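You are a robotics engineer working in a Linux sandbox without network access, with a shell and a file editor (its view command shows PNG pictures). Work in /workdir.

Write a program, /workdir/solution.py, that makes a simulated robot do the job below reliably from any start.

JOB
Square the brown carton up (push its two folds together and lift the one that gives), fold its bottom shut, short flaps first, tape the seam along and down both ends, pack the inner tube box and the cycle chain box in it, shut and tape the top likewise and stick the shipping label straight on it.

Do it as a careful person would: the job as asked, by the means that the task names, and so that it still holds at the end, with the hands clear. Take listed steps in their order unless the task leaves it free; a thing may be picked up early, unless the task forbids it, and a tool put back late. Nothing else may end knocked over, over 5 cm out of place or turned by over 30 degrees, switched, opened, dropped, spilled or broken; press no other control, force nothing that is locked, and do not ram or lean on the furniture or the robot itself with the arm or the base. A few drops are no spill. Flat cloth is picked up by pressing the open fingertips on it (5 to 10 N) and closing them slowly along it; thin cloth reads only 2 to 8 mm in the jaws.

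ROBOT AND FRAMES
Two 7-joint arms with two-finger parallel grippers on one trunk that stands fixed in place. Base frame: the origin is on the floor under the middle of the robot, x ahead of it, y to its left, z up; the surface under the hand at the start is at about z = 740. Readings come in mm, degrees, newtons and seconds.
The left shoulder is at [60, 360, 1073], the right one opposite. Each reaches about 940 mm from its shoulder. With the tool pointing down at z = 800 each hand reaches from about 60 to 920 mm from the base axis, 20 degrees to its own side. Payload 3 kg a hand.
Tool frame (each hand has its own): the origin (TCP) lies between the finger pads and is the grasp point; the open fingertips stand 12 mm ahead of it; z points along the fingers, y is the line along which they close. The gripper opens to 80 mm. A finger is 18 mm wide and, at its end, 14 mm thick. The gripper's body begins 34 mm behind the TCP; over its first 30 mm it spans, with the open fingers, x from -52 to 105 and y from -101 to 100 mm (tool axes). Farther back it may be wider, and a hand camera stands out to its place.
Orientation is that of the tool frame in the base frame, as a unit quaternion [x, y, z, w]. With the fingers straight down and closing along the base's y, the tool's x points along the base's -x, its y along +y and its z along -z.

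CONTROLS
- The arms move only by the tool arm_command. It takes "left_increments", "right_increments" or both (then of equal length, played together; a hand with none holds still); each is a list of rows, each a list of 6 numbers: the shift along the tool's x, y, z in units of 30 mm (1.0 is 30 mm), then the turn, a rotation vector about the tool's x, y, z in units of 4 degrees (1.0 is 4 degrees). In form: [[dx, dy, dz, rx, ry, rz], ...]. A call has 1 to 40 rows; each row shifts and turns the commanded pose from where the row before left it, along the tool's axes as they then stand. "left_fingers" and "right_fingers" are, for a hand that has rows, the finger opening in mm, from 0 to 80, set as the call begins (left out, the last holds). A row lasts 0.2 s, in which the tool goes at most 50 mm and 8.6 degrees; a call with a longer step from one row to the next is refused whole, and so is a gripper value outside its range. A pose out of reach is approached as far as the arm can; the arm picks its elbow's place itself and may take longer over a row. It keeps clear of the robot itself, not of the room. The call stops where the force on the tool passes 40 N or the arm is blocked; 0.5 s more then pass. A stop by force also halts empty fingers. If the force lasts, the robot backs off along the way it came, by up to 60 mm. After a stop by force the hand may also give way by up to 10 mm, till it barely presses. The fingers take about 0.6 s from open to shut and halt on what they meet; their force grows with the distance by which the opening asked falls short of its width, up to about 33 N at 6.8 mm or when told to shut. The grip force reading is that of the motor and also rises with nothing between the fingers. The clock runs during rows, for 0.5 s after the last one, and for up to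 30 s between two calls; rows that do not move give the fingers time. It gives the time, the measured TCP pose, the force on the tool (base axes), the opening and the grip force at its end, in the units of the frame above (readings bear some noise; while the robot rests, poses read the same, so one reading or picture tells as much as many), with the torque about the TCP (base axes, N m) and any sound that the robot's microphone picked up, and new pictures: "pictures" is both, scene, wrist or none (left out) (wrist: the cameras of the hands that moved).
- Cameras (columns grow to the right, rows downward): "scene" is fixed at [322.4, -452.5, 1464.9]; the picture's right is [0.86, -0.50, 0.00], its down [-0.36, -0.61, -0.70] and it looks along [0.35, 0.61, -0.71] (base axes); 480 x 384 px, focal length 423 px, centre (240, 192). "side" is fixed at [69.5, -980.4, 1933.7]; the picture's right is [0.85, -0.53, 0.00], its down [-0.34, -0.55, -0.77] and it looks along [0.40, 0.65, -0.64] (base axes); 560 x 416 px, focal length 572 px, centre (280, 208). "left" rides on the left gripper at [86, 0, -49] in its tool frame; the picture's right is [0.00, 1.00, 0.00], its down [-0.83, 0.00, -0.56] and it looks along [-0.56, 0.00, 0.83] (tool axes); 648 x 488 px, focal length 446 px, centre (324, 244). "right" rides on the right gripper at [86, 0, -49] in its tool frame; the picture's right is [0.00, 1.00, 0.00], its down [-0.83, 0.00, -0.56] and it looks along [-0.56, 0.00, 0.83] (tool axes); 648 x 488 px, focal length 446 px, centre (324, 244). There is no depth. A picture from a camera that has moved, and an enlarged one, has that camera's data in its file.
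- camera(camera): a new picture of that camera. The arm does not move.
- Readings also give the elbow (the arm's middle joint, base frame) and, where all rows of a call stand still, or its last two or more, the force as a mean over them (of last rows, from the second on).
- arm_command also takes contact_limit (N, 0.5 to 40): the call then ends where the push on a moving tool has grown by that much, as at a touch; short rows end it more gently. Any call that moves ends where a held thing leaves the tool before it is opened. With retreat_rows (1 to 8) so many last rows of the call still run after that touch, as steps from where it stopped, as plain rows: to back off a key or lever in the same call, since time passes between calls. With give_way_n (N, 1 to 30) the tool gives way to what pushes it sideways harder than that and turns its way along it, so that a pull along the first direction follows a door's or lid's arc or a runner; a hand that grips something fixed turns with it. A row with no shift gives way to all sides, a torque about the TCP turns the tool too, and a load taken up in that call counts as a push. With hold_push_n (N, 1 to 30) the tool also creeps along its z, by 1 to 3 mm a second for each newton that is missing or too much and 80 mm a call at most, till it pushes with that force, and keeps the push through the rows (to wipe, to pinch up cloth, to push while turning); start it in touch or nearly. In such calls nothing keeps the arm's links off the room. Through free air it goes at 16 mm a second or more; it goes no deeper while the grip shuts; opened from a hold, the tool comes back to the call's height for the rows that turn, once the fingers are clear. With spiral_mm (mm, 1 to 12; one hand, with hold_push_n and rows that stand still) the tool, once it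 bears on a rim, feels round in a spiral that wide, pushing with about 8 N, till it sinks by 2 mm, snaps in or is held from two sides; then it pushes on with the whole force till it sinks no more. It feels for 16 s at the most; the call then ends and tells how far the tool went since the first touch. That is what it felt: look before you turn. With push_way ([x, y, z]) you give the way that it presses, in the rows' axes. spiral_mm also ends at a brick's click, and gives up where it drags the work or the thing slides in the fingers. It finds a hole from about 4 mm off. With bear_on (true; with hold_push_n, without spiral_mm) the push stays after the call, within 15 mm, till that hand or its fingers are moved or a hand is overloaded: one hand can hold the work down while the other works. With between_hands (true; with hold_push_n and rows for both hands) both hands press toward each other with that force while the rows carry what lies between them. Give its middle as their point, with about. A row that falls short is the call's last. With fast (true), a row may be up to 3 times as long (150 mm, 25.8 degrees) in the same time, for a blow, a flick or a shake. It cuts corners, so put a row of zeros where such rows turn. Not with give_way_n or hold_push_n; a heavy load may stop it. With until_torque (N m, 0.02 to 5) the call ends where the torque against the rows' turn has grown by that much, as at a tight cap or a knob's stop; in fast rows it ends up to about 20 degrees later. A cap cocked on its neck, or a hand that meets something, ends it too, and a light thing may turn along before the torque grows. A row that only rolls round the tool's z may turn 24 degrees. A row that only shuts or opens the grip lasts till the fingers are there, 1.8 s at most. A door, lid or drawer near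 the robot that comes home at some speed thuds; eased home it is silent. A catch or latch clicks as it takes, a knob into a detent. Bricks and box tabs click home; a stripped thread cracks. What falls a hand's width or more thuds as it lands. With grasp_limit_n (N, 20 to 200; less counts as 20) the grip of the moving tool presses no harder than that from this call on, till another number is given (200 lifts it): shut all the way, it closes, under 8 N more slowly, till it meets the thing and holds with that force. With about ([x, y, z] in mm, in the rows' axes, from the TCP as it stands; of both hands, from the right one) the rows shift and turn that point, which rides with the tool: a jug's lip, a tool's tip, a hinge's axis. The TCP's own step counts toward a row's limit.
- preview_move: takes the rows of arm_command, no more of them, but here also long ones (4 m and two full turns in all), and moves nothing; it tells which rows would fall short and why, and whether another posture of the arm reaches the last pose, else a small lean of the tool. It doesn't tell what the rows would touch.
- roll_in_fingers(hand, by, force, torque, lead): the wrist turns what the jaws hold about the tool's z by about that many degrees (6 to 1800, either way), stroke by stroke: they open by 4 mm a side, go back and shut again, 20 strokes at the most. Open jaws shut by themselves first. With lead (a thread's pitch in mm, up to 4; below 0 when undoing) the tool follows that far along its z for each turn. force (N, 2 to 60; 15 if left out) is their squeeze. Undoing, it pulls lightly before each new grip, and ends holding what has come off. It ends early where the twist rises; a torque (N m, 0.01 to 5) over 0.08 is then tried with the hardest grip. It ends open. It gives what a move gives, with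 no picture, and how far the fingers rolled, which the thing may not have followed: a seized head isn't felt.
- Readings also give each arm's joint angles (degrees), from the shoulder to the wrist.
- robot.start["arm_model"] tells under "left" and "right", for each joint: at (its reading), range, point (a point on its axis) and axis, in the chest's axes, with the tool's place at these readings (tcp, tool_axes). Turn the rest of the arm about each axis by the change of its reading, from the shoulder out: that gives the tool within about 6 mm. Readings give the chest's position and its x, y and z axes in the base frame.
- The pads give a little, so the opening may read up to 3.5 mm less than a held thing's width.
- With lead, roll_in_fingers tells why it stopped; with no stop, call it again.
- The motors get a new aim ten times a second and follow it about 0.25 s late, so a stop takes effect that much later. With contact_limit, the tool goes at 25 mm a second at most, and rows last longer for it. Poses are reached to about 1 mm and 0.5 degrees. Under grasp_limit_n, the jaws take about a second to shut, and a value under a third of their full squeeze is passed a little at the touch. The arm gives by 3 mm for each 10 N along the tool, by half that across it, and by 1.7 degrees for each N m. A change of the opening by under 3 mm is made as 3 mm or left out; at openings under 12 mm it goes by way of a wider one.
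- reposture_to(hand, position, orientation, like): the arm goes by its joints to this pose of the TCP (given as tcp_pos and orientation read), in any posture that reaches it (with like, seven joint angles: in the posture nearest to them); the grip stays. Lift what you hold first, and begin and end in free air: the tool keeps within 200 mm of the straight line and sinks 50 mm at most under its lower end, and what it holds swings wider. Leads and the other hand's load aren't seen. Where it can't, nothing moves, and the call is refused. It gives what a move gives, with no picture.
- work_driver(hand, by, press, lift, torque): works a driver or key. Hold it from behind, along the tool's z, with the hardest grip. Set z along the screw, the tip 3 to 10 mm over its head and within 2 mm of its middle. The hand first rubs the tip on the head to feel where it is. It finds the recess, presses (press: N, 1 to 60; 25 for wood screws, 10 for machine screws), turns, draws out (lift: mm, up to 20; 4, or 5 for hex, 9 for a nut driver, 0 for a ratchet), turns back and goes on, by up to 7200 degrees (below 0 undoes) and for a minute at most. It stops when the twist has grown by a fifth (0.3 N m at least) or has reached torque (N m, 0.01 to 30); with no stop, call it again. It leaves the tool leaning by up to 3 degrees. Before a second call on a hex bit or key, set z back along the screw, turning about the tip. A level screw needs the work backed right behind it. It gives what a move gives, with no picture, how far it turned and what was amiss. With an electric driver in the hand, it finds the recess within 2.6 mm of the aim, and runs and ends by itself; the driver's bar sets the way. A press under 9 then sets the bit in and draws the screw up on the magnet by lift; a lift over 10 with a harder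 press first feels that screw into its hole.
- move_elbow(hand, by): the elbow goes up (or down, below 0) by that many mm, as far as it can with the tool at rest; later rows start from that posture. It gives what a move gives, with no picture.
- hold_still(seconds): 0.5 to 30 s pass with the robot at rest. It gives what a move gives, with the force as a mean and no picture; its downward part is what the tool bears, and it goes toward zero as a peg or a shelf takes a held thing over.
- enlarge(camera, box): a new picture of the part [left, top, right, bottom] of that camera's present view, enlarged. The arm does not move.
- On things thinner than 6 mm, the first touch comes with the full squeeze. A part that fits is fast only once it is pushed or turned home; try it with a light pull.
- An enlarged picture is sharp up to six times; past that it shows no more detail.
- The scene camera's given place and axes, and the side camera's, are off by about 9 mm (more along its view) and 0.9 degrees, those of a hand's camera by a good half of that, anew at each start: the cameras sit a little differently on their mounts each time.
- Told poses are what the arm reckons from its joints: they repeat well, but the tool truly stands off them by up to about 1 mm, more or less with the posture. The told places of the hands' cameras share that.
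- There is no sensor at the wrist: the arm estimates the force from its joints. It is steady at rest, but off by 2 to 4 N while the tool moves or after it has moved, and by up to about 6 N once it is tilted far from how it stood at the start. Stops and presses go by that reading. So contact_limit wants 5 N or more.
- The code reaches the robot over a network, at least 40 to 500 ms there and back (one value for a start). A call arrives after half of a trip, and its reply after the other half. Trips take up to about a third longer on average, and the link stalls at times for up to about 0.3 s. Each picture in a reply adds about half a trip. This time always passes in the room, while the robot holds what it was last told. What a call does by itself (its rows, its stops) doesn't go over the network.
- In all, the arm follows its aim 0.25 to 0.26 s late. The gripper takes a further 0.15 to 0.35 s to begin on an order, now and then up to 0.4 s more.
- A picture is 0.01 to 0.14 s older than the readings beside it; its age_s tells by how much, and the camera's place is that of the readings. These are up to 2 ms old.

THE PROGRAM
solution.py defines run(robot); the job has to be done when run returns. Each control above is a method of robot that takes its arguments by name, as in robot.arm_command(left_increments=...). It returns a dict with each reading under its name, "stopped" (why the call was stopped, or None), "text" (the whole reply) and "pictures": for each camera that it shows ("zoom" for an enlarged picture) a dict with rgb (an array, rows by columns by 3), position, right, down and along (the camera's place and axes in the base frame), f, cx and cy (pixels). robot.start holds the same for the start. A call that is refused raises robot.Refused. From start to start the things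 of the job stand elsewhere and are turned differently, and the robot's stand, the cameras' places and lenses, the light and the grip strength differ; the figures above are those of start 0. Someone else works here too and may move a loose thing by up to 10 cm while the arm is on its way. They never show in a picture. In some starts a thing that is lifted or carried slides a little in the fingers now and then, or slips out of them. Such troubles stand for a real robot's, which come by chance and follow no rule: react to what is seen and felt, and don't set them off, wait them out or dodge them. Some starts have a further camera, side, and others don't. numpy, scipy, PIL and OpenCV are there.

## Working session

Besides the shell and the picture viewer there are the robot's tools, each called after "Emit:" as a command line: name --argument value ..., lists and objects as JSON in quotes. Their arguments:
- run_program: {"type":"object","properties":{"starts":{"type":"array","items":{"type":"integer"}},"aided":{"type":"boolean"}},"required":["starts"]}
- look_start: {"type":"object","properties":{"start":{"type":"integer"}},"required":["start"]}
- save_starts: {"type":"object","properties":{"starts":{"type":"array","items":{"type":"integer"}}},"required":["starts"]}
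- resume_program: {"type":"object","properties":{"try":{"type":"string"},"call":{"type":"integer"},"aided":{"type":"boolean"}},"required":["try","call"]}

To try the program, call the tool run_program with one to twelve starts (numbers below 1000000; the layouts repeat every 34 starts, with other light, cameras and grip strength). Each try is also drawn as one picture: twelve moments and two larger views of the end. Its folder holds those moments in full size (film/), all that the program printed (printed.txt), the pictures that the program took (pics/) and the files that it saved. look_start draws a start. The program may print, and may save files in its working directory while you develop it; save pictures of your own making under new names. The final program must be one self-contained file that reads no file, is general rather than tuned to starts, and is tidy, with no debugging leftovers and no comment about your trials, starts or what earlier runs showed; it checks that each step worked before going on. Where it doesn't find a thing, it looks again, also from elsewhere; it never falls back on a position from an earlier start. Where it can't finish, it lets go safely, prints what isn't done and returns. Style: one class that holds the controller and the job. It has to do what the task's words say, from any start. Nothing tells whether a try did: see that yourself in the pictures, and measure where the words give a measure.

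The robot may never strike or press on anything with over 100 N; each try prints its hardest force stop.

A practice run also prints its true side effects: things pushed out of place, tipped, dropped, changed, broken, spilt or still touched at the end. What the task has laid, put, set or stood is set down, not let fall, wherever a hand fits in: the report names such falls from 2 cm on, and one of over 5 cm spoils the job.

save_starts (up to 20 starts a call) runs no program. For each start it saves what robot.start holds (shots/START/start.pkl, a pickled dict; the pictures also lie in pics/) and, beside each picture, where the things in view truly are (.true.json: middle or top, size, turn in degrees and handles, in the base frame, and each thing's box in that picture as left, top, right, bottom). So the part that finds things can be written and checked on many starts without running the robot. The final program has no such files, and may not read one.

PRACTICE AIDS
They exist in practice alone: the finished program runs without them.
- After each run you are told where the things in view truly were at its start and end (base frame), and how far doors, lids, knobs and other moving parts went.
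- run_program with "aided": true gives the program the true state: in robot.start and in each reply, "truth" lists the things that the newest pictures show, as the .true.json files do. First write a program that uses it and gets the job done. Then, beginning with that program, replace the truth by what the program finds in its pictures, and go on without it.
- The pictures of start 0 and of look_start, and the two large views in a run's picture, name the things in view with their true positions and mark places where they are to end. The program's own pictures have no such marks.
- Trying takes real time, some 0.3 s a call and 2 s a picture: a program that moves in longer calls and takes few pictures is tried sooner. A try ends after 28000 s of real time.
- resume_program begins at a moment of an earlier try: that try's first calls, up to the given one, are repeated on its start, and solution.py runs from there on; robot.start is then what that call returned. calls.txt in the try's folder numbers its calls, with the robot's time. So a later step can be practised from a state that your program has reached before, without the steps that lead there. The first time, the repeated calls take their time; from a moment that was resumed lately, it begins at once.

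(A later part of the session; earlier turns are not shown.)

View /workdir/v/a.png

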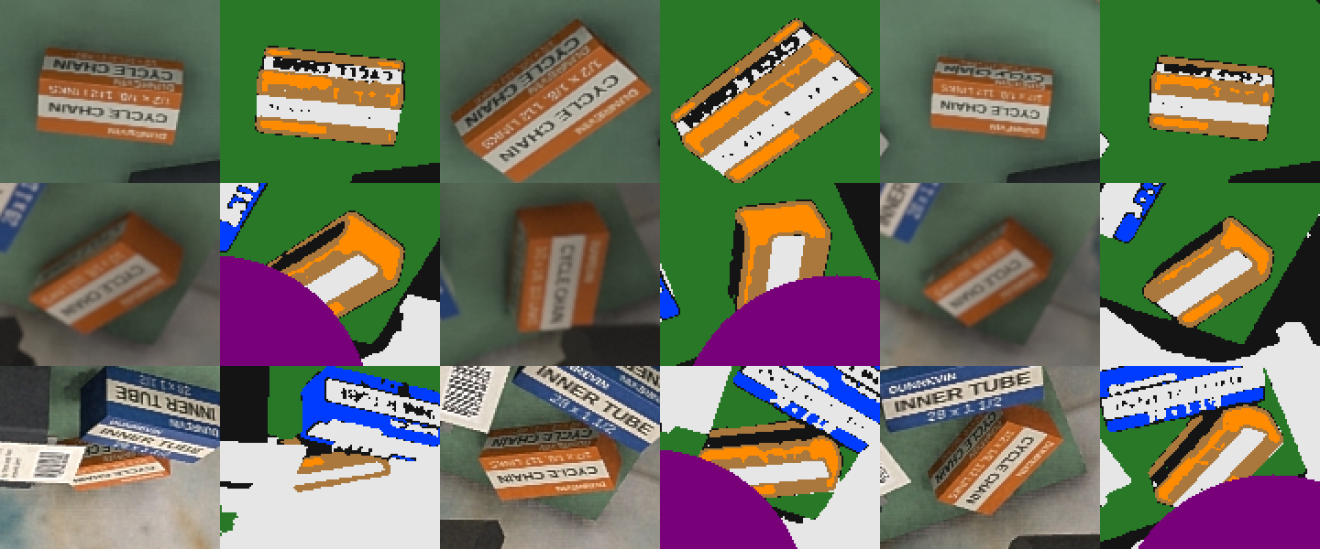

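```bash
cd /workdir && wc -l src/*.py && cat src/1_head.py src/1b_looks.py
```

```text
   207 src/1_head.py
    91 src/1b_looks.py
   446 src/2_arm.py
   319 src/3_eyes.py
   265 src/4_script.py
   441 src/5_job.py
     3 src/9_tail.py
   125 src/dev.py
  1897 total
"""Make up a carton, pack two boxes in it, tape it shut and label it, with two arms.

Lengths are in mm, angles in degrees, forces in N. A pose is a 4 x 4 matrix. A script is a list
of steps, and a step holds way points for one hand or both and how to run through them. The
same script is first rated on a model of the arms and the room and then played on the robot.
"""
import collections
import functools
import itertools

import cv2
import numpy as np
from numpy.lib.stride_tricks import sliding_window_view
from scipy.sparse.csgraph import dijkstra
from scipy.spatial.transform import Rotation

X, Y, Z = np.eye(3)
HANDS = ("left", "right")
OTHER = {"left": "right", "right": "left"}
TABLE = 740.0

FLAT = 370.3                     # the flat carton from fold to fold
UPTURNED, UPRIGHT = 163.0, 89.0  # the short flaps' creases over the table, either way up
SQUEEZE = 12.0                   # the force with which both hands carry the carton
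ROLLER = np.array([141.0, -50.0, 29.0])  # in the gun's frame: x from handle to nose, z up as it lies
GUN_GRASP = np.array([[-1, 0, 0, -38], [0, 1, 0, -17], [0, 0, -1, 29], [0, 0, 0, 1]], float)
GUN_BALLS = np.array([[102, 0, 0, 20], [52, 0, 0, 20], [-73, 27, 0, 58], [-173, -23, 0, 32]], float)  # in the tool's frame
NO_BALLS = np.zeros((0, 4))
HOLDS = [(25, 10), (25, 0), (70, 25)]
FOLDS = [(hand, side * X) for hand in HANDS for side in (1, -1)]

# Balls (x, y, z, radius) that fill a hand, in its tool frame: wrist, body, motor, camera.
HAND_BALLS = np.array(
    [[0, 0, -245, 50], [0, 0, -190, 50], [0, 0, -140, 46]]
    + [[0, y, z, 21] for y in (-81, -42, 0, 42, 81) for z in (-55, -88)]
    + [[-33, 0, -64, 21], [52, 0, -90, 20], [92, 0, -64, 20]], float)
ARM_RADII = np.array([85, 75, 65, 62, 64, 64, 60, 58, 42, 42, 54, 54, 55], float)
WRIST = slice(6, 13)             # the balls of the forearm and the wrist


def vec(*numbers):
    return np.array(numbers, float)


def norm(v):
    return np.linalg.norm(v, axis=-1)


def unit(v):
    return v / np.maximum(norm(v), 1e-9)[..., None]


def sind(a):
    return np.sin(np.radians(a))


def cosd(a):
    return np.cos(np.radians(a))


def wrap(a, period=360.0):
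    return (a + period / 2) % period - period / 2


def shift(v):
    pose = np.eye(4)
    pose[:3, 3] = v
    return pose


def spin(axis, degrees, about=np.zeros(3)):
    pose = np.eye(4)
    pose[:3, :3] = Rotation.from_rotvec(unit(axis) * np.radians(degrees)).as_matrix()
    pose[:3, 3] = about - pose[:3, :3] @ about
    return pose


def frame(at, z, x):
    z = unit(z)
    x = unit(x - z * (z @ x))
    pose = shift(at)
    pose[:3, :3] = np.column_stack([x, np.cross(z, x), z])
    return pose


def frame_of(numbers):
    """The pose for a shift and a rotation vector."""
    pose = shift(numbers[:3])
    pose[:3, :3] = Rotation.from_rotvec(numbers[3:], degrees=True).as_matrix()
    return pose


def place(x, y, yaw, z=TABLE):
    return shift(vec(x, y, z)) @ spin(Z, yaw)


def heading(pose):
    return np.degrees(np.arctan2(pose[1, 0], pose[0, 0]))


def lean(at, way, degrees):
    """A hand leaning from straight down toward `way`, with its camera on the upper side."""
    way = unit(way)
    return frame(at, way * sind(degrees) - Z * cosd(degrees), way * cosd(degrees) + Z * sind(degrees))


def by_tip(pose):
    """The hand moved so that the lower edge of its fingertips is where its grasp point was."""
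    return pose @ shift(vec(7, 0, -11))


def pressing_at(at, way, degrees):
    """A hand leaning toward `way`, or away from it, whose fingertips touch a level top at that point."""
    return lean(at, way, degrees) @ shift(-(12.6 + abs(degrees) / 8) * Z)


def finger_balls(width):
    return np.array([[0, side * (width / 2 + out), z, radius]
                     for side in (1, -1) for out, z, radius in ((7, 3, 10), (12, -20, 14))])


def corners(low, high):
    return np.array(list(itertools.product(*zip(low, high))), float)


def outline_points(half):
    """Points along a rectangle about the origin in the plane z = 0."""
    ring = corners(-vec(*half), half)[[0, 1, 3, 2, 0]]
    points = np.concatenate([np.linspace(a, b, 14, endpoint=False) for a, b in zip(ring, ring[1:])])
    return np.column_stack([points, np.zeros(len(points))])


def distance(one, two):
    """How far two poses are apart, a degree counting as 3 mm."""
    turn = np.arccos(np.clip((np.sum(one[:3, :3] * two[:3, :3]) - 1) / 2, -1, 1))
    return norm(one[:3, 3] - two[:3, 3]) + 3 * np.degrees(turn)


def between(start, end, part):
    """The pose that part of the way from one pose to another."""
    pose = shift(start[:3, 3] + part * (end[:3, 3] - start[:3, 3]))
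    turn = Rotation.from_matrix(end[:3, :3] @ start[:3, :3].T).as_rotvec()
    pose[:3, :3] = Rotation.from_rotvec(part * turn).as_matrix() @ start[:3, :3]
    return pose


def inverse(pose):
    return np.linalg.inv(pose)


def carried(pose, points):
    return points @ np.swapaxes(pose[..., :3, :3], -1, -2) + pose[..., None, :3, 3].reshape(
        pose.shape[:-2] + (1,) * (np.ndim(points) > 1) + (3,))


def block(pose, low, high):
    """The six planes (outward normal, offset) of a box given in the frame `pose`."""
    normals = np.vstack([pose[:3, :3].T, -pose[:3, :3].T])
    return np.column_stack([normals, normals @ pose[:3, 3] + np.r_[high, -np.array(low, float)]])


def dense(way, step, turn):
    """Fill in way points (point, hand, 4, 4) so that no hand's step or turn is too large."""
    before, after = way[:-1], way[1:]
    turns = np.swapaxes(before[..., :3, :3], -1, -2) @ after[..., :3, :3]
    turns = Rotation.from_matrix(turns.reshape(-1, 3, 3)).as_rotvec().reshape(turns.shape[:-1])
    shifts = after[..., :3, 3] - before[..., :3, 3]
    counts = np.maximum(norm(shifts) / step, np.degrees(norm(turns)) / turn).max(1)
    counts = np.maximum(1, np.ceil(counts)).astype(int)
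    leg = np.repeat(np.arange(len(counts)), counts)
    part = np.concatenate([np.arange(1, n + 1) / n for n in counts])[:, None, None]
    out = before[leg]
    out[..., :3, 3] += shifts[leg] * part
    out[..., :3, :3] = out[..., :3, :3] @ Rotation.from_rotvec(
        (turns[leg] * part).reshape(-1, 3)).as_matrix().reshape(out[..., :3, :3].shape)
    return np.concatenate([way[:1], out])


def side_by_side(step, now):
    """The way points of a step for all hands in `now`; a hand with fewer waits at its last."""
    ways = [[pose] + list(step.get(hand, ())) for hand, pose in now.items()]
    length = max(2, *map(len, ways))
    return np.stack([way + way[-1:] * (length - len(way)) for way in ways], 1)


def placed(pose, script):
    return [{key: [pose @ p for p in value] if key in HANDS else value
             for key, value in step.items()} for step in script]


def timeline(script):
    """Each hand's poses all through a script, coarsely spaced and in step with each other."""
    now = {hand: next(step[hand][0] for step in script if hand in step)
           for hand in HANDS if any(hand in step for step in script)}
    way = [np.stack(list(now.values()))[None]]
    for step in script:
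        way.append(side_by_side(step, now)[1:])
        now = dict(zip(now, way[-1][-1]))
    way = dense(np.concatenate(way), 60, 12)
    travelled = np.cumsum(np.r_[0, np.maximum(
        norm(np.diff(way[..., :3, 3], axis=0)) / 30,
        np.abs(np.diff(way[..., :3, :3], axis=0)).max((-1, -2)) / 0.1).max(1)])
    keep = np.r_[True, np.diff(np.floor(travelled)) > 0]
    keep[-1] = True
    return dict(zip(now, np.swapaxes(way[keep], 0, 1)))



# What things look like, each in its own frame on the table: the convex parts of its outline
# (part, corner, 3), the colours inside it, points with the colour that they show (marks), and
# the boxes that the arms keep out of.

KINDS = ("table", "white", "card", "orange", "red", "blue", "dark", "hidden")
HIDDEN = KINDS.index("hidden")
# The first colours' log(red / green) and log(blue / green), less those of the table.
TINTS = np.array([[0, 0], [0.2, 0.17], [0.55, -0.3], [0.85, -0.7], [1.1, 0.05], [-0.3, 0.65]], np.float32)
CARD = ("card", "orange")
# How the carton may rest. Its own y runs along the seam and its z toward the flaps to fold next.
ATTITUDES = {"standing": np.eye(4), "on its head": spin(Y, 180),
             "on its side": frame(np.zeros(3), -Y, Z), "on its end": frame(np.zeros(3), Y, X)}
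LYING = ("on its side", "on its end")


def worth(colours, other):
    """What each kind of pixel counts for where one of `colours` is expected."""
    return np.array([1 if kind in colours else {"table": -1, "hidden": 0}.get(kind, other) for kind in KINDS],
                    np.float32)


def carton_parts(attitude, under, shear, *flaps):
    """The carton's four walls, the flaps to fold next (the long ones first) and the other flaps."""
    across = vec(sind(shear), -cosd(shear), 0)
    walls, upper, lower = [], [], []
    for angle, middle, run, half, crease in zip(flaps, (75 * across, -75 * across, 110 * Y, -110 * Y),
                                                (Y, -Y, -across, across), (110, 110, 75, 75), (45.5, 45.5, 42, 42)):
        wall, hinge = frame(middle, Z, np.cross(run, Z)), vec(1.75, 0, crease)
        flap = corners((0, 3 - half, crease), (3.5, half - 3, crease + 75))
        walls.append(carried(wall, corners((0, -half, -crease), (3.5, half, crease))))
        upper.append(carried(wall @ spin(Y, -angle, hinge), flap))
        lower.append(carried(wall @ spin(X, 180) @ spin(Y, -under, hinge), flap))
    rest = ATTITUDES[attitude] @ spin(Z, 90 - shear if attitude == "on its end" else 0)
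    parts = carried(rest, np.array(walls + upper + lower))
    return parts - Z * parts[:4 if attitude in LYING else 12, :, 2].min()


def hanging_label(sag):
    """The label in strips as it hangs from the fingers: y runs along it from the pinch, z out of its face."""
    along = np.linspace(0, 1, 6)[:, None]
    middle = 112 * along * Y - sag * along ** 2 * Z
    return np.array([[at + side * X for at in ends for side in (-38, 38)] for ends in zip(middle, middle[1:])])


def scatter(parts, spacing):
    """Points spread over convex parts, a little inside their edges."""
    parts = parts + 0.08 * (parts.mean(1, keepdims=True) - parts)
    points = ((parts[:, :, None] + parts[:, None]) / 2).reshape(-1, 3)
    return points[np.unique(np.round(points / spacing), axis=0, return_index=True)[1]]


def patch(low, high, spacing):
    return np.array(list(itertools.product(*(np.linspace(a, b, int(round((b - a) / spacing)) + 1)
                                             for a, b in zip(low, high)))))


def disc(at, radius):
    return at + radius * np.column_stack([cosd(np.arange(0, 360, 45)), sind(np.arange(0, 360, 45)), np.zeros(8)])


def box_looks(colour, length, width, height):
    low, high = vec(-length / 2, -width / 2, 0), vec(length / 2, width / 2, height)
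    top = patch(low + vec(4, 4, height), high - vec(4, 4, 0), 11)
    colours = (colour, "white", "dark", "card")
    return dict(outline=corners(low, high)[None], colours=colours, boxes=[(low, high)], size=(length, width, height),
                marks=[(top[np.abs(top[:, 1]) > width / 4], (colour,)), (top, colours[:3])])


# The boxes' looks as they lie flat and as they lie on a long side.
GOODS = {name: (box_looks(colour, length, width, height), box_looks(colour, length, height, width))
         for name, colour, length, width, height in (("inner tube box", "blue", 115, 52, 48),
                                                     ("cycle chain box", "orange", 100, 54, 32))}
LOOKS = {
    **{name: ways[0] for name, ways in GOODS.items()},
    "label": dict(
        outline=corners((-38, -57, 75), (38, 57, 75))[None], colours=("white",), boxes=[((-60, -33, 0), (60, 85, 76))],
        marks=[(patch((-33, -52, 75), (33, 52, 75), 16), ("white",)),
               (np.vstack([patch((-50, -25, 72), (-50, 75, 72), 14), patch((50, -25, 72), (50, 75, 72), 14),
                           patch((-40, 72, 72), (40, 72, 72), 14)]), ("dark",))]),
    "tape gun": dict(
        outline=np.array([corners((-153, -27, 14), (-23, -7, 44)), disc(vec(35.5, 9.5, 56), 39)]), colours=("red",),
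        boxes=[((-153, -28, 0), (-18, -6, 44)), ((60, -63, 0), (153, -15, 58)),
               ((-18, -21, 0), (89, 40, 58)), ((5, -44, 0), (66, 63, 58)), ((-7, -33, 0), (78, 52, 58))],
        marks=[(np.vstack([patch((-148, -17, 40), (-28, -17, 40), 10), disc(vec(35.5, 9.5, 56), 30)]), ("red",)),
               (disc(vec(35.5, 9.5, 54), 46), CARD)]),
    "leaflet": dict(
        outline=carried(spin(Y, 35), corners((0, -210, 0), (1, 210, 320)))[None], colours=("white", "card"), boxes=[],
        marks=[(carried(spin(Y, 35), patch((0, -200, 10), (0, 200, 250), 50)), ("white",)),
               (patch((-12, -200, 0), (-12, 200, 0), 20), ("table",))])}
```

```bash
cd /workdir && cat src/3_eyes.py
```

```text
    # ------------------------------------------------------------------ pictures

    def snap(self, hand):
        """A new picture of a hand's camera, each pixel sorted by its kind of colour."""
        self.wait(0.5)
        picture = self.robot.camera(camera=hand)["pictures"][hand]
        rgb = cv2.GaussianBlur(picture["rgb"].astype(np.float32), (0, 0), 0.8) + 4
        tint = np.log(rgb[..., ::2] / rgb[..., 1:2])
        green = (tint < -0.09).all(-1) & (rgb[..., 1] > 40)
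        if green.mean() > 0.15 or hand not in self.table_colour:
            self.table_colour[hand] = np.median(rgb[green], 0) if green.any() else vec(100, 122, 100)
        table = self.table_colour[hand].astype(np.float32)
        kinds = norm(tint[..., None, :] - np.log(table[::2] / table[1]) - TINTS).argmin(-1).astype(np.uint8)
        light = rgb[..., 1] / table[1]
        kinds[(light < 0.15) | ((kinds == KINDS.index("white")) & (light < 0.9))] = KINDS.index("dark")
        view = dict(hand=hand, kinds=kinds, light=light, redness=tint[..., 0] - tint[..., 1], f=picture["f"],
                    centre=vec(picture["cx"], picture["cy"]) - 0.5,
                    camera=frame(picture["position"], picture["along"], picture["right"]))
        in_the_way = [self.standing(OTHER[hand])]
        for side in HANDS:
            fingers = finger_balls(self.opening(side) - 5)
            in_the_way.append((carried(self.tool(side), fingers[:, :3]), fingers[:, 3] + 5))
        centres, radii = map(np.concatenate, zip(*in_the_way))
        depths = carried(inverse(view["camera"]), centres)[:, 2]
        for at, depth, radius in zip(self.project(view, centres), depths, radii):
            if depth > radius and norm(at) < 3000:
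                cv2.circle(kinds, tuple(map(int, at)), int(1.2 * view["f"] * radius / depth), HIDDEN, -1)
        kinds[:3] = kinds[-3:] = kinds[:, :3] = kinds[:, -3:] = HIDDEN
        return view

    def look(self, target, reach, count=2, slants=(0, -15), headings=range(0, 360, 30)):
        """Pictures of a point from well apart, taken about `reach` away."""
        views, used, waiting, busy = [], [], [], self.busy
        for hand in [hand for hand in HANDS if hand not in busy] * 3:
            if len(used) == count:
                break
            if hand in waiting:
                views += [self.snap(one) for one in waiting]
                waiting, self.busy = [], busy
            options = [(a, slant) for a in headings for slant in slants
                       if all(abs(wrap(a - b)) > 65 - 10 * len(used) for b in used)]
            scripts = [[{hand: [place(*target[:2], a, target[2]) @ spin(Y, slant) @ lean(
                vec(86 - reach * sind(31), 0, reach * cosd(31) - 49), -X, 0)]}] for a, slant in options]
            rated = self.rate(scripts)
            scores = np.array([score for score, _ in rated])
            for i in np.argsort(self.random.rand(len(scores)) - scores)[:3]:
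                if scores[i] > 1 and self.bring(rated[i][1]):
                    used.append(options[i][0])
                    waiting.append(hand)
                    self.busy = busy | set(waiting)
                    break
        self.busy = busy
        if not used and not busy:
            raise RuntimeError("the arms find no way to look there")
        return views + [self.snap(hand) for hand in waiting + [*busy]]

    def project(self, view, points, mount=None):
        local = carried(inverse(view["camera"] @ (self.mounts[view["hand"]] if mount is None else mount)), points)
        return view["f"] * local[..., :2] / np.maximum(local[..., 2:], 1) + view["centre"]

    @staticmethod
    def pixels(image, at):
        at = np.clip(at + 0.5, 0, vec(*image.shape[1::-1]) - 1).astype(np.int32)
        return image[at[..., 1], at[..., 0]]

    def silhouette(self, view, parts):
        shape = np.zeros_like(view["kinds"])
        for part in np.clip(self.project(view, parts), -3000, 3000):
            cv2.fillConvexPoly(shape, cv2.convexHull(np.round(16 * part).astype(np.int32)), 1, shift=4)
        return shape > 0

    def match(self, views, marks, poses):
        """How well the pictures show the marks' colours (1 at best) for a thing at each pose."""
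        total = np.zeros(len(poses))
        for points, colours in marks:
            cloud = carried(poses, points)
            kinds = np.array([self.pixels(view["kinds"], self.project(view, cloud)) for view in views])
            seen = (kinds != HIDDEN).sum((0, 2))
            total += worth(colours, -0.4)[kinds].sum((0, 2)) / np.maximum(seen + 0.1 * len(points), 0.7 * len(points))
        return total / len(marks)

    def search(self, views, marks, near, radius, turn):
        """The pose on the table, within so far of `near`, at which the marks match best, and how well."""
        def grid(poses, radius, step, turn, angle):
            moves = patch((-radius, -radius, 0), (radius, radius, 0), step)
            poses = np.array([pose @ spin(Z, a) for pose in poses for a in np.arange(-turn, turn + 1, angle)])
            poses = np.repeat(poses[None], len(moves), 0)
            poses[..., :3, 3] += moves[:, None]
            return poses.reshape(-1, 4, 4)

        def best(poses, marks, count):
            scores = np.concatenate([self.match(views, marks, poses[i:i + 2000]) for i in range(0, len(poses), 2000)])
            scores -= (norm((poses - near)[:, :3, 3]) + 60 * norm((poses - near)[:, :3, 0])) / 20000
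            order = np.argsort(-scores)[:count]
            return poses[order], scores[order]

        poses, points = grid([near], radius, 14, turn, 12), np.vstack([points for points, _ in marks])
        poses = poses[(poses[:, :3, 3] @ self.edge[:3] > self.edge[3]) & (self.gap(carried(
            poses, corners(points.min(0), points.max(0))[::2]), 0, (self.room["left"], self.room["back"])) > -60)]
        if not len(poses):
            return near, -1.0
        few = [(points[::len(points) // 12 + 1], colours) for points, colours in marks]
        poses, scores = best(grid(best(best(poses, few, 1500)[0], marks, 6)[0], 8, 4, 6, 3), marks, 1)
        return poses[0], scores[0]

    def edges(self, view, parts, colours, reach):
        """Points on the outline of parts (each between two corners) for which the picture has an edge
        within `reach` pixels, where it has it, and how many points of the outline are in sight."""
        flat, pairs = np.clip(self.project(view, parts), -3000, 3000), []
        for i, part in enumerate(flat.astype(np.float32)):
            hull = cv2.convexHull(part, returnPoints=False)[:, 0]
            for a, b in zip(hull, np.roll(hull, -1)):
                count = min(int(norm(part[a] - part[b]) / 7), 60)
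                pairs += [(i * len(part) + a, i * len(part) + b, (k + 0.5) / count) for k in range(count)]
        shape = self.silhouette(view, parts)
        one, two, share = np.reshape(pairs, (-1, 3)).T
        one, two, flat, parts = one.astype(int), two.astype(int), flat.reshape(-1, 2), parts.reshape(-1, 3)
        at = self.project(view, parts[one] + share[:, None] * (parts[two] - parts[one]))
        outward = unit(flat[two] - flat[one]) @ np.array([[0, -1], [1, 0]])
        kinds = self.pixels(view["kinds"], at[:, None] + np.arange(-reach - 3.5, reach + 4)[:, None] * outward[:, None])
        in_sight = (~self.pixels(shape, at + 2 * outward) & ~self.pixels(shape, at + 5 * outward)
                    & (kinds[:, reach:reach + 8] != HIDDEN).all(1))
        drop = sliding_window_view(worth(colours, -0.7)[kinds], 8, 1) @ np.repeat([1, -1], 4) / 8
        drop -= np.abs(np.arange(-reach, reach + 1)) / (12 * reach)
        found = in_sight & (drop.max(1) > 0.6)
        seen = at + (drop.argmax(1) - reach)[:, None] * outward
        return [v[found] for v in (one, two, share[:, None], outward, seen)], in_sight.sum()

    def fit(self, views, model, colours, pose, numbers=(), play=(), calibrate=False):
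        """Lay the outline that `model` gives for some numbers on the pictures' edges.

        Gives the pose, the numbers (each may stray by about its `play`) and the share of the outline
        that lies on an edge. With `calibrate` the cameras' mounts are fitted too."""
        def unpack(x):
            mounts = dict(zip(HANDS, map(frame_of, x[-12:].reshape(2, 6)))) if calibrate else self.mounts
            return pose @ place(*x[:3], 0), numbers + x[4:4 + len(play)], mounts

        def misses(x):
            at, shape, mounts = unpack(x)
            points = carried(at, model(*shape)).reshape(-1, 3)
            return np.concatenate([
                np.sum((self.project(view, points[one] + share * (points[two] - points[one]), mounts[view["hand"]])
                        - seen) * outward, 1) + x[3] for view, ((one, two, share, outward, seen), _) in zip(views, found)])

        spread = np.r_[30, 30, 10, 0.3, play, [2, 2, 2, 0.25, 0.25, 0.25] * 2 * calibrate]
        numbers, x = np.array(numbers, float), np.zeros(len(spread))
        for reach in (16, 12, 8, 5, 4, 3):
            at, shape, self.mounts = unpack(x)
            found = [self.edges(view, carried(at, model(*shape)), colours, reach) for view in views]
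            miss, step = misses(x), np.zeros(len(x))
            slopes = np.column_stack([(misses(x + d) - miss) * 100 for d in np.diag(spread) / 100])
            for scale in (reach, reach / 2, reach / 3, reach / 3):
                weighted = slopes.T / (1 + ((miss + slopes @ step) / scale) ** 2)
                step = -np.linalg.solve(weighted @ slopes + np.eye(len(x)), weighted @ miss + x / spread)
            x = x + step * spread
        at, shape, self.mounts = unpack(x)
        return at, shape, np.sum(np.abs(misses(x)) < 2.5) / max(sum(count for _, count in found), 20)

    # ------------------------------------------------------------------ finding things

    def survey(self):
        """Look all round from above, find the room and the things, and calibrate both cameras."""
        views = []
        for height in (1180, 1260, 1120):
            self.move(right=[shift(Z * (height - self.tool("right")[2, 3])) @ self.aim["right"]])
            arm, q = self.arms["right"], self.joints("right")
            recent = [self.snap("right") for q[6] in np.linspace(arm["high"][6] - 14, arm["low"][6] + 14, 6)
                      if self.travel("right", q)]
            views += recent
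            if not self.find_room(views):
                continue
            self.bench = self.tool("right")[:3, 3] * vec(1, 1, 0) + TABLE * Z
            self.at["carton"] = shift(self.bench)
            if self.find_all(views) and self.find_carton(recent, [("on its side", 2)], 400, 96) > 0.2:
                recent += self.look(self.at["carton"][:3, 3], 490, 4)
                if self.fit(recent, self.carton, CARD, self.at["carton"], calibrate=True)[2] > 0.8:
                    self.find_room(views)
                    self.find_all(recent)
                    self.find_carton(recent, [("on its side", 2)], 14, 0)
                    self.bench = self.at["carton"][:3, 3]
                    return
                self.park("left")
                self.bring(self.rate([[{"right": [lean(self.bench + 440 * Z, -X, 0)]}]])[0][1] or {})
        missing = [name for name in LOOKS if name not in self.at]
        raise RuntimeError("the survey does not find the " + ", ".join(missing or ["flat carton"]))

    def find_room(self, views):
        """The table's front edge, and walls along its left and far edges."""
        ground = patch((0, -900, TABLE), (1500, 900, TABLE), 4).reshape(376, -1, 3)
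        kinds = np.array([self.pixels(view["kinds"], self.project(view, ground)) for view in views])
        green = (kinds == KINDS.index("table")).any(0).astype(np.uint8)
        _, blobs, sizes, _ = cv2.connectedComponentsWithStats(cv2.morphologyEx(green, cv2.MORPH_OPEN, np.ones((7, 7))))
        top = ground[np.isin(blobs, 1 + np.flatnonzero(sizes[1:, cv2.CC_STAT_AREA] > 1000))]
        if len(top) < 5000:
            return False
        yaws = np.arange(-70, 70, 0.25)
        depths = [np.ptp(np.percentile(top[::3] @ vec(cosd(a), sind(a), 0), (0.2, 99.8))) for a in yaws]
        ahead, left = spin(Z, yaws[np.argmin(depths)])[:3, :2].T
        self.edge = np.r_[ahead, np.percentile(top @ ahead, 0.2) - 2]
        self.room["back"] = np.r_[-ahead, -np.percentile(top @ ahead, 99.8)][None]
        self.room["left"] = np.r_[-left, -np.percentile(top @ left, 99.8)][None]
        return True

    def find_all(self, views):
        near = frame(self.bench, Z, self.edge[:3])
        found = [self.find(name, views, near, 560) for name in LOOKS if name != "leaflet"]
        if self.find("leaflet", views, near @ shift(280 * X), 300, 36):
            sheet = block(self.at["leaflet"] @ spin(Y, 35), (-3, -215, 0), (300, 215, 325))
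            self.room["leaflet"] = np.vstack([sheet[[1, 3, 4]], [[0, 0, 1, TABLE + 270]]])
        return all(found)

    def find(self, name, views, near, radius, turn=180):
        found = []
        for looks in GOODS.get(name, [self.looks[name]]):
            pose, score = self.search(views, looks["marks"], near, radius, turn)
            if score > 0.45:
                fitted, _, share = self.fit(views, lambda: looks["outline"], looks["colours"], pose)
                found.append((share + score / 2 - 0.1 * len(found), looks, fitted if share > 0.45 else pose))
        if found:
            _, self.looks[name], pose = max(found, key=lambda entry: entry[0])
            self.mark(name, pose)
        return bool(found)

    def mark(self, name, pose):
        self.at[name] = pose
        self.things[name] = [block(pose, low, high) for low, high in self.looks[name]["boxes"]]

    def see(self, name):
        """Find a thing anew, at first from close by and then over more and more of the table."""
        for reach, radius in ((340, 120), (480, 220), (560, 560)):
            if self.find(name, self.look(carried(self.at[name], 40 * Z), reach), self.at[name], radius):
                return self.at[name]
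        if not self.find(name, self.look(self.bench, 560, 4, (-15,)), self.at[name], 560):
            raise RuntimeError("the %s is not found" % name)
        return self.at[name]

    def carton(self):
        return carton_parts(self.attitude, self.under, self.shear, *self.flaps)

    def expect(self, pose, **state):
        """Take note of how the carton rests."""
        vars(self).update(state)
        self.at["carton"] = pose
        points = self.carton().reshape(-1, 3)
        self.things["carton"] = [block(pose, points.min(0), points.max(0))]

    def find_carton(self, views, guesses, radius, turn):
        """Take the guess (attitude, shear) that explains the pictures best; gives how well it fits."""
        def cover(pose, numbers):
            parts = carried(pose, model(*numbers))
            return sum(worth(CARD, -1)[view["kinds"][self.silhouette(view, parts)]].sum() for view in views)

        results = []
        for attitude, shear in guesses:
            model = functools.partial(carton_parts, attitude, self.under)
            numbers, loose = np.r_[shear, self.flaps], attitude == "standing" and not self.taped
            play = np.r_[np.clip(shear / 15, 0.5, 5), np.full(4, 3.0 if loose else 0.5)]
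            pose = self.search(views, [(scatter(model(*numbers), 30), CARD)], self.at["carton"], radius, turn)[0]
            pose, numbers, share = self.fit(views, model, CARD, pose, numbers, play)
            if loose:
                for i in range(1, 5):
                    tries = np.tile(numbers, (9, 1))
                    tries[1:, i] = np.arange(-15, 91, 15)
                    numbers = max(tries, key=lambda t: cover(pose, t) - 12 * abs(t[i] - numbers[i]))
                pose, numbers, share = self.fit(views, model, CARD, pose, numbers, play)
            results.append((cover(pose, numbers), share, attitude, pose, numbers))
        _, share, attitude, pose, numbers = max(results, key=lambda result: result[0])
        if attitude in ("standing", "on its head") and abs(wrap(heading(pose) - 40)) > 90:
            pose, numbers = pose @ spin(Z, 180), numbers[[0, 2, 1, 4, 3]]
        if numbers[0] < 15 and self.slot_light(views, pose @ spin(Z, 180)) < self.slot_light(views, pose):
            pose = pose @ spin(Z, 180)
        self.expect(pose, attitude=attitude, shear=numbers[0], flaps=numbers[1:])
        return share

    def slot_light(self, views, pose):
        """How bright it is where the flat carton's upper layer would have its slots."""
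        along = np.r_[np.arange(-110, -50, 6), np.arange(56, 116, 6)]
        points = carried(pose, np.array([[(x, y, 11) for x in np.arange(-44, -26, 1.5)] for y in along]))
        darkest = []
        for view in views:
            at = self.project(view, points)
            seen = (self.pixels(view["kinds"], at) != HIDDEN).all(1)
            light = self.pixels(view["light"], at)[seen]
            darkest += list(light.min(1) / light.max(1))
        return np.mean(darkest or [1])

    def see_carton(self):
        """Look at the carton, first for the way it should rest now and then for any other."""
        expected = dict(pose=self.at["carton"], attitude=self.attitude, shear=self.shear, flaps=self.flaps)
        others = [(attitude, 90) for attitude in ATTITUDES if self.under or attitude != "on its head"]
        if not self.under:
            others += [("on its side", shear) for shear in (2, 25, 45, 68)]
        for reach in (490, 540, 600):
            views = self.look(carried(self.at["carton"], self.carton().mean((0, 1))), reach)
            self.follow_others(views)
            for guesses, radius, turn, enough in (([(self.attitude, self.shear)], 112, 36, 0.75),
                                                  (others, reach / 2, 180, 0.65)):
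                if self.find_carton(views, guesses, radius, turn) > enough:
                    return views
                self.expect(**expected)
        raise RuntimeError("the carton is not made out")

    def follow_others(self, views):
        """Look for things that the pictures show to have left their places."""
        for name in self.things.keys() - {"carton"}:
            if self.match(views, self.looks[name]["marks"], self.at[name][None])[0] < -0.2:
                self.find(name, views, self.at[name], 126)

    def in_place(self, name, hands):
        """Whether a thing is still where it was seen, judged from where the hands hover."""
        pose, looks = self.at[name], self.looks.get(name)
        parts, colours = (looks["outline"], looks["colours"]) if looks else (self.carton(), CARD)
        found = [self.edges(self.snap(hand), carried(pose, parts), colours, 10) for hand in hands]
        on_edge, in_sight = np.sum([(len(points[0]), count) for points, count in found], 0)
        if on_edge > 0.55 * (in_sight - 10) or distance(pose, self.doubted) < 8:
            return True
        self.doubted = pose
        return False
```

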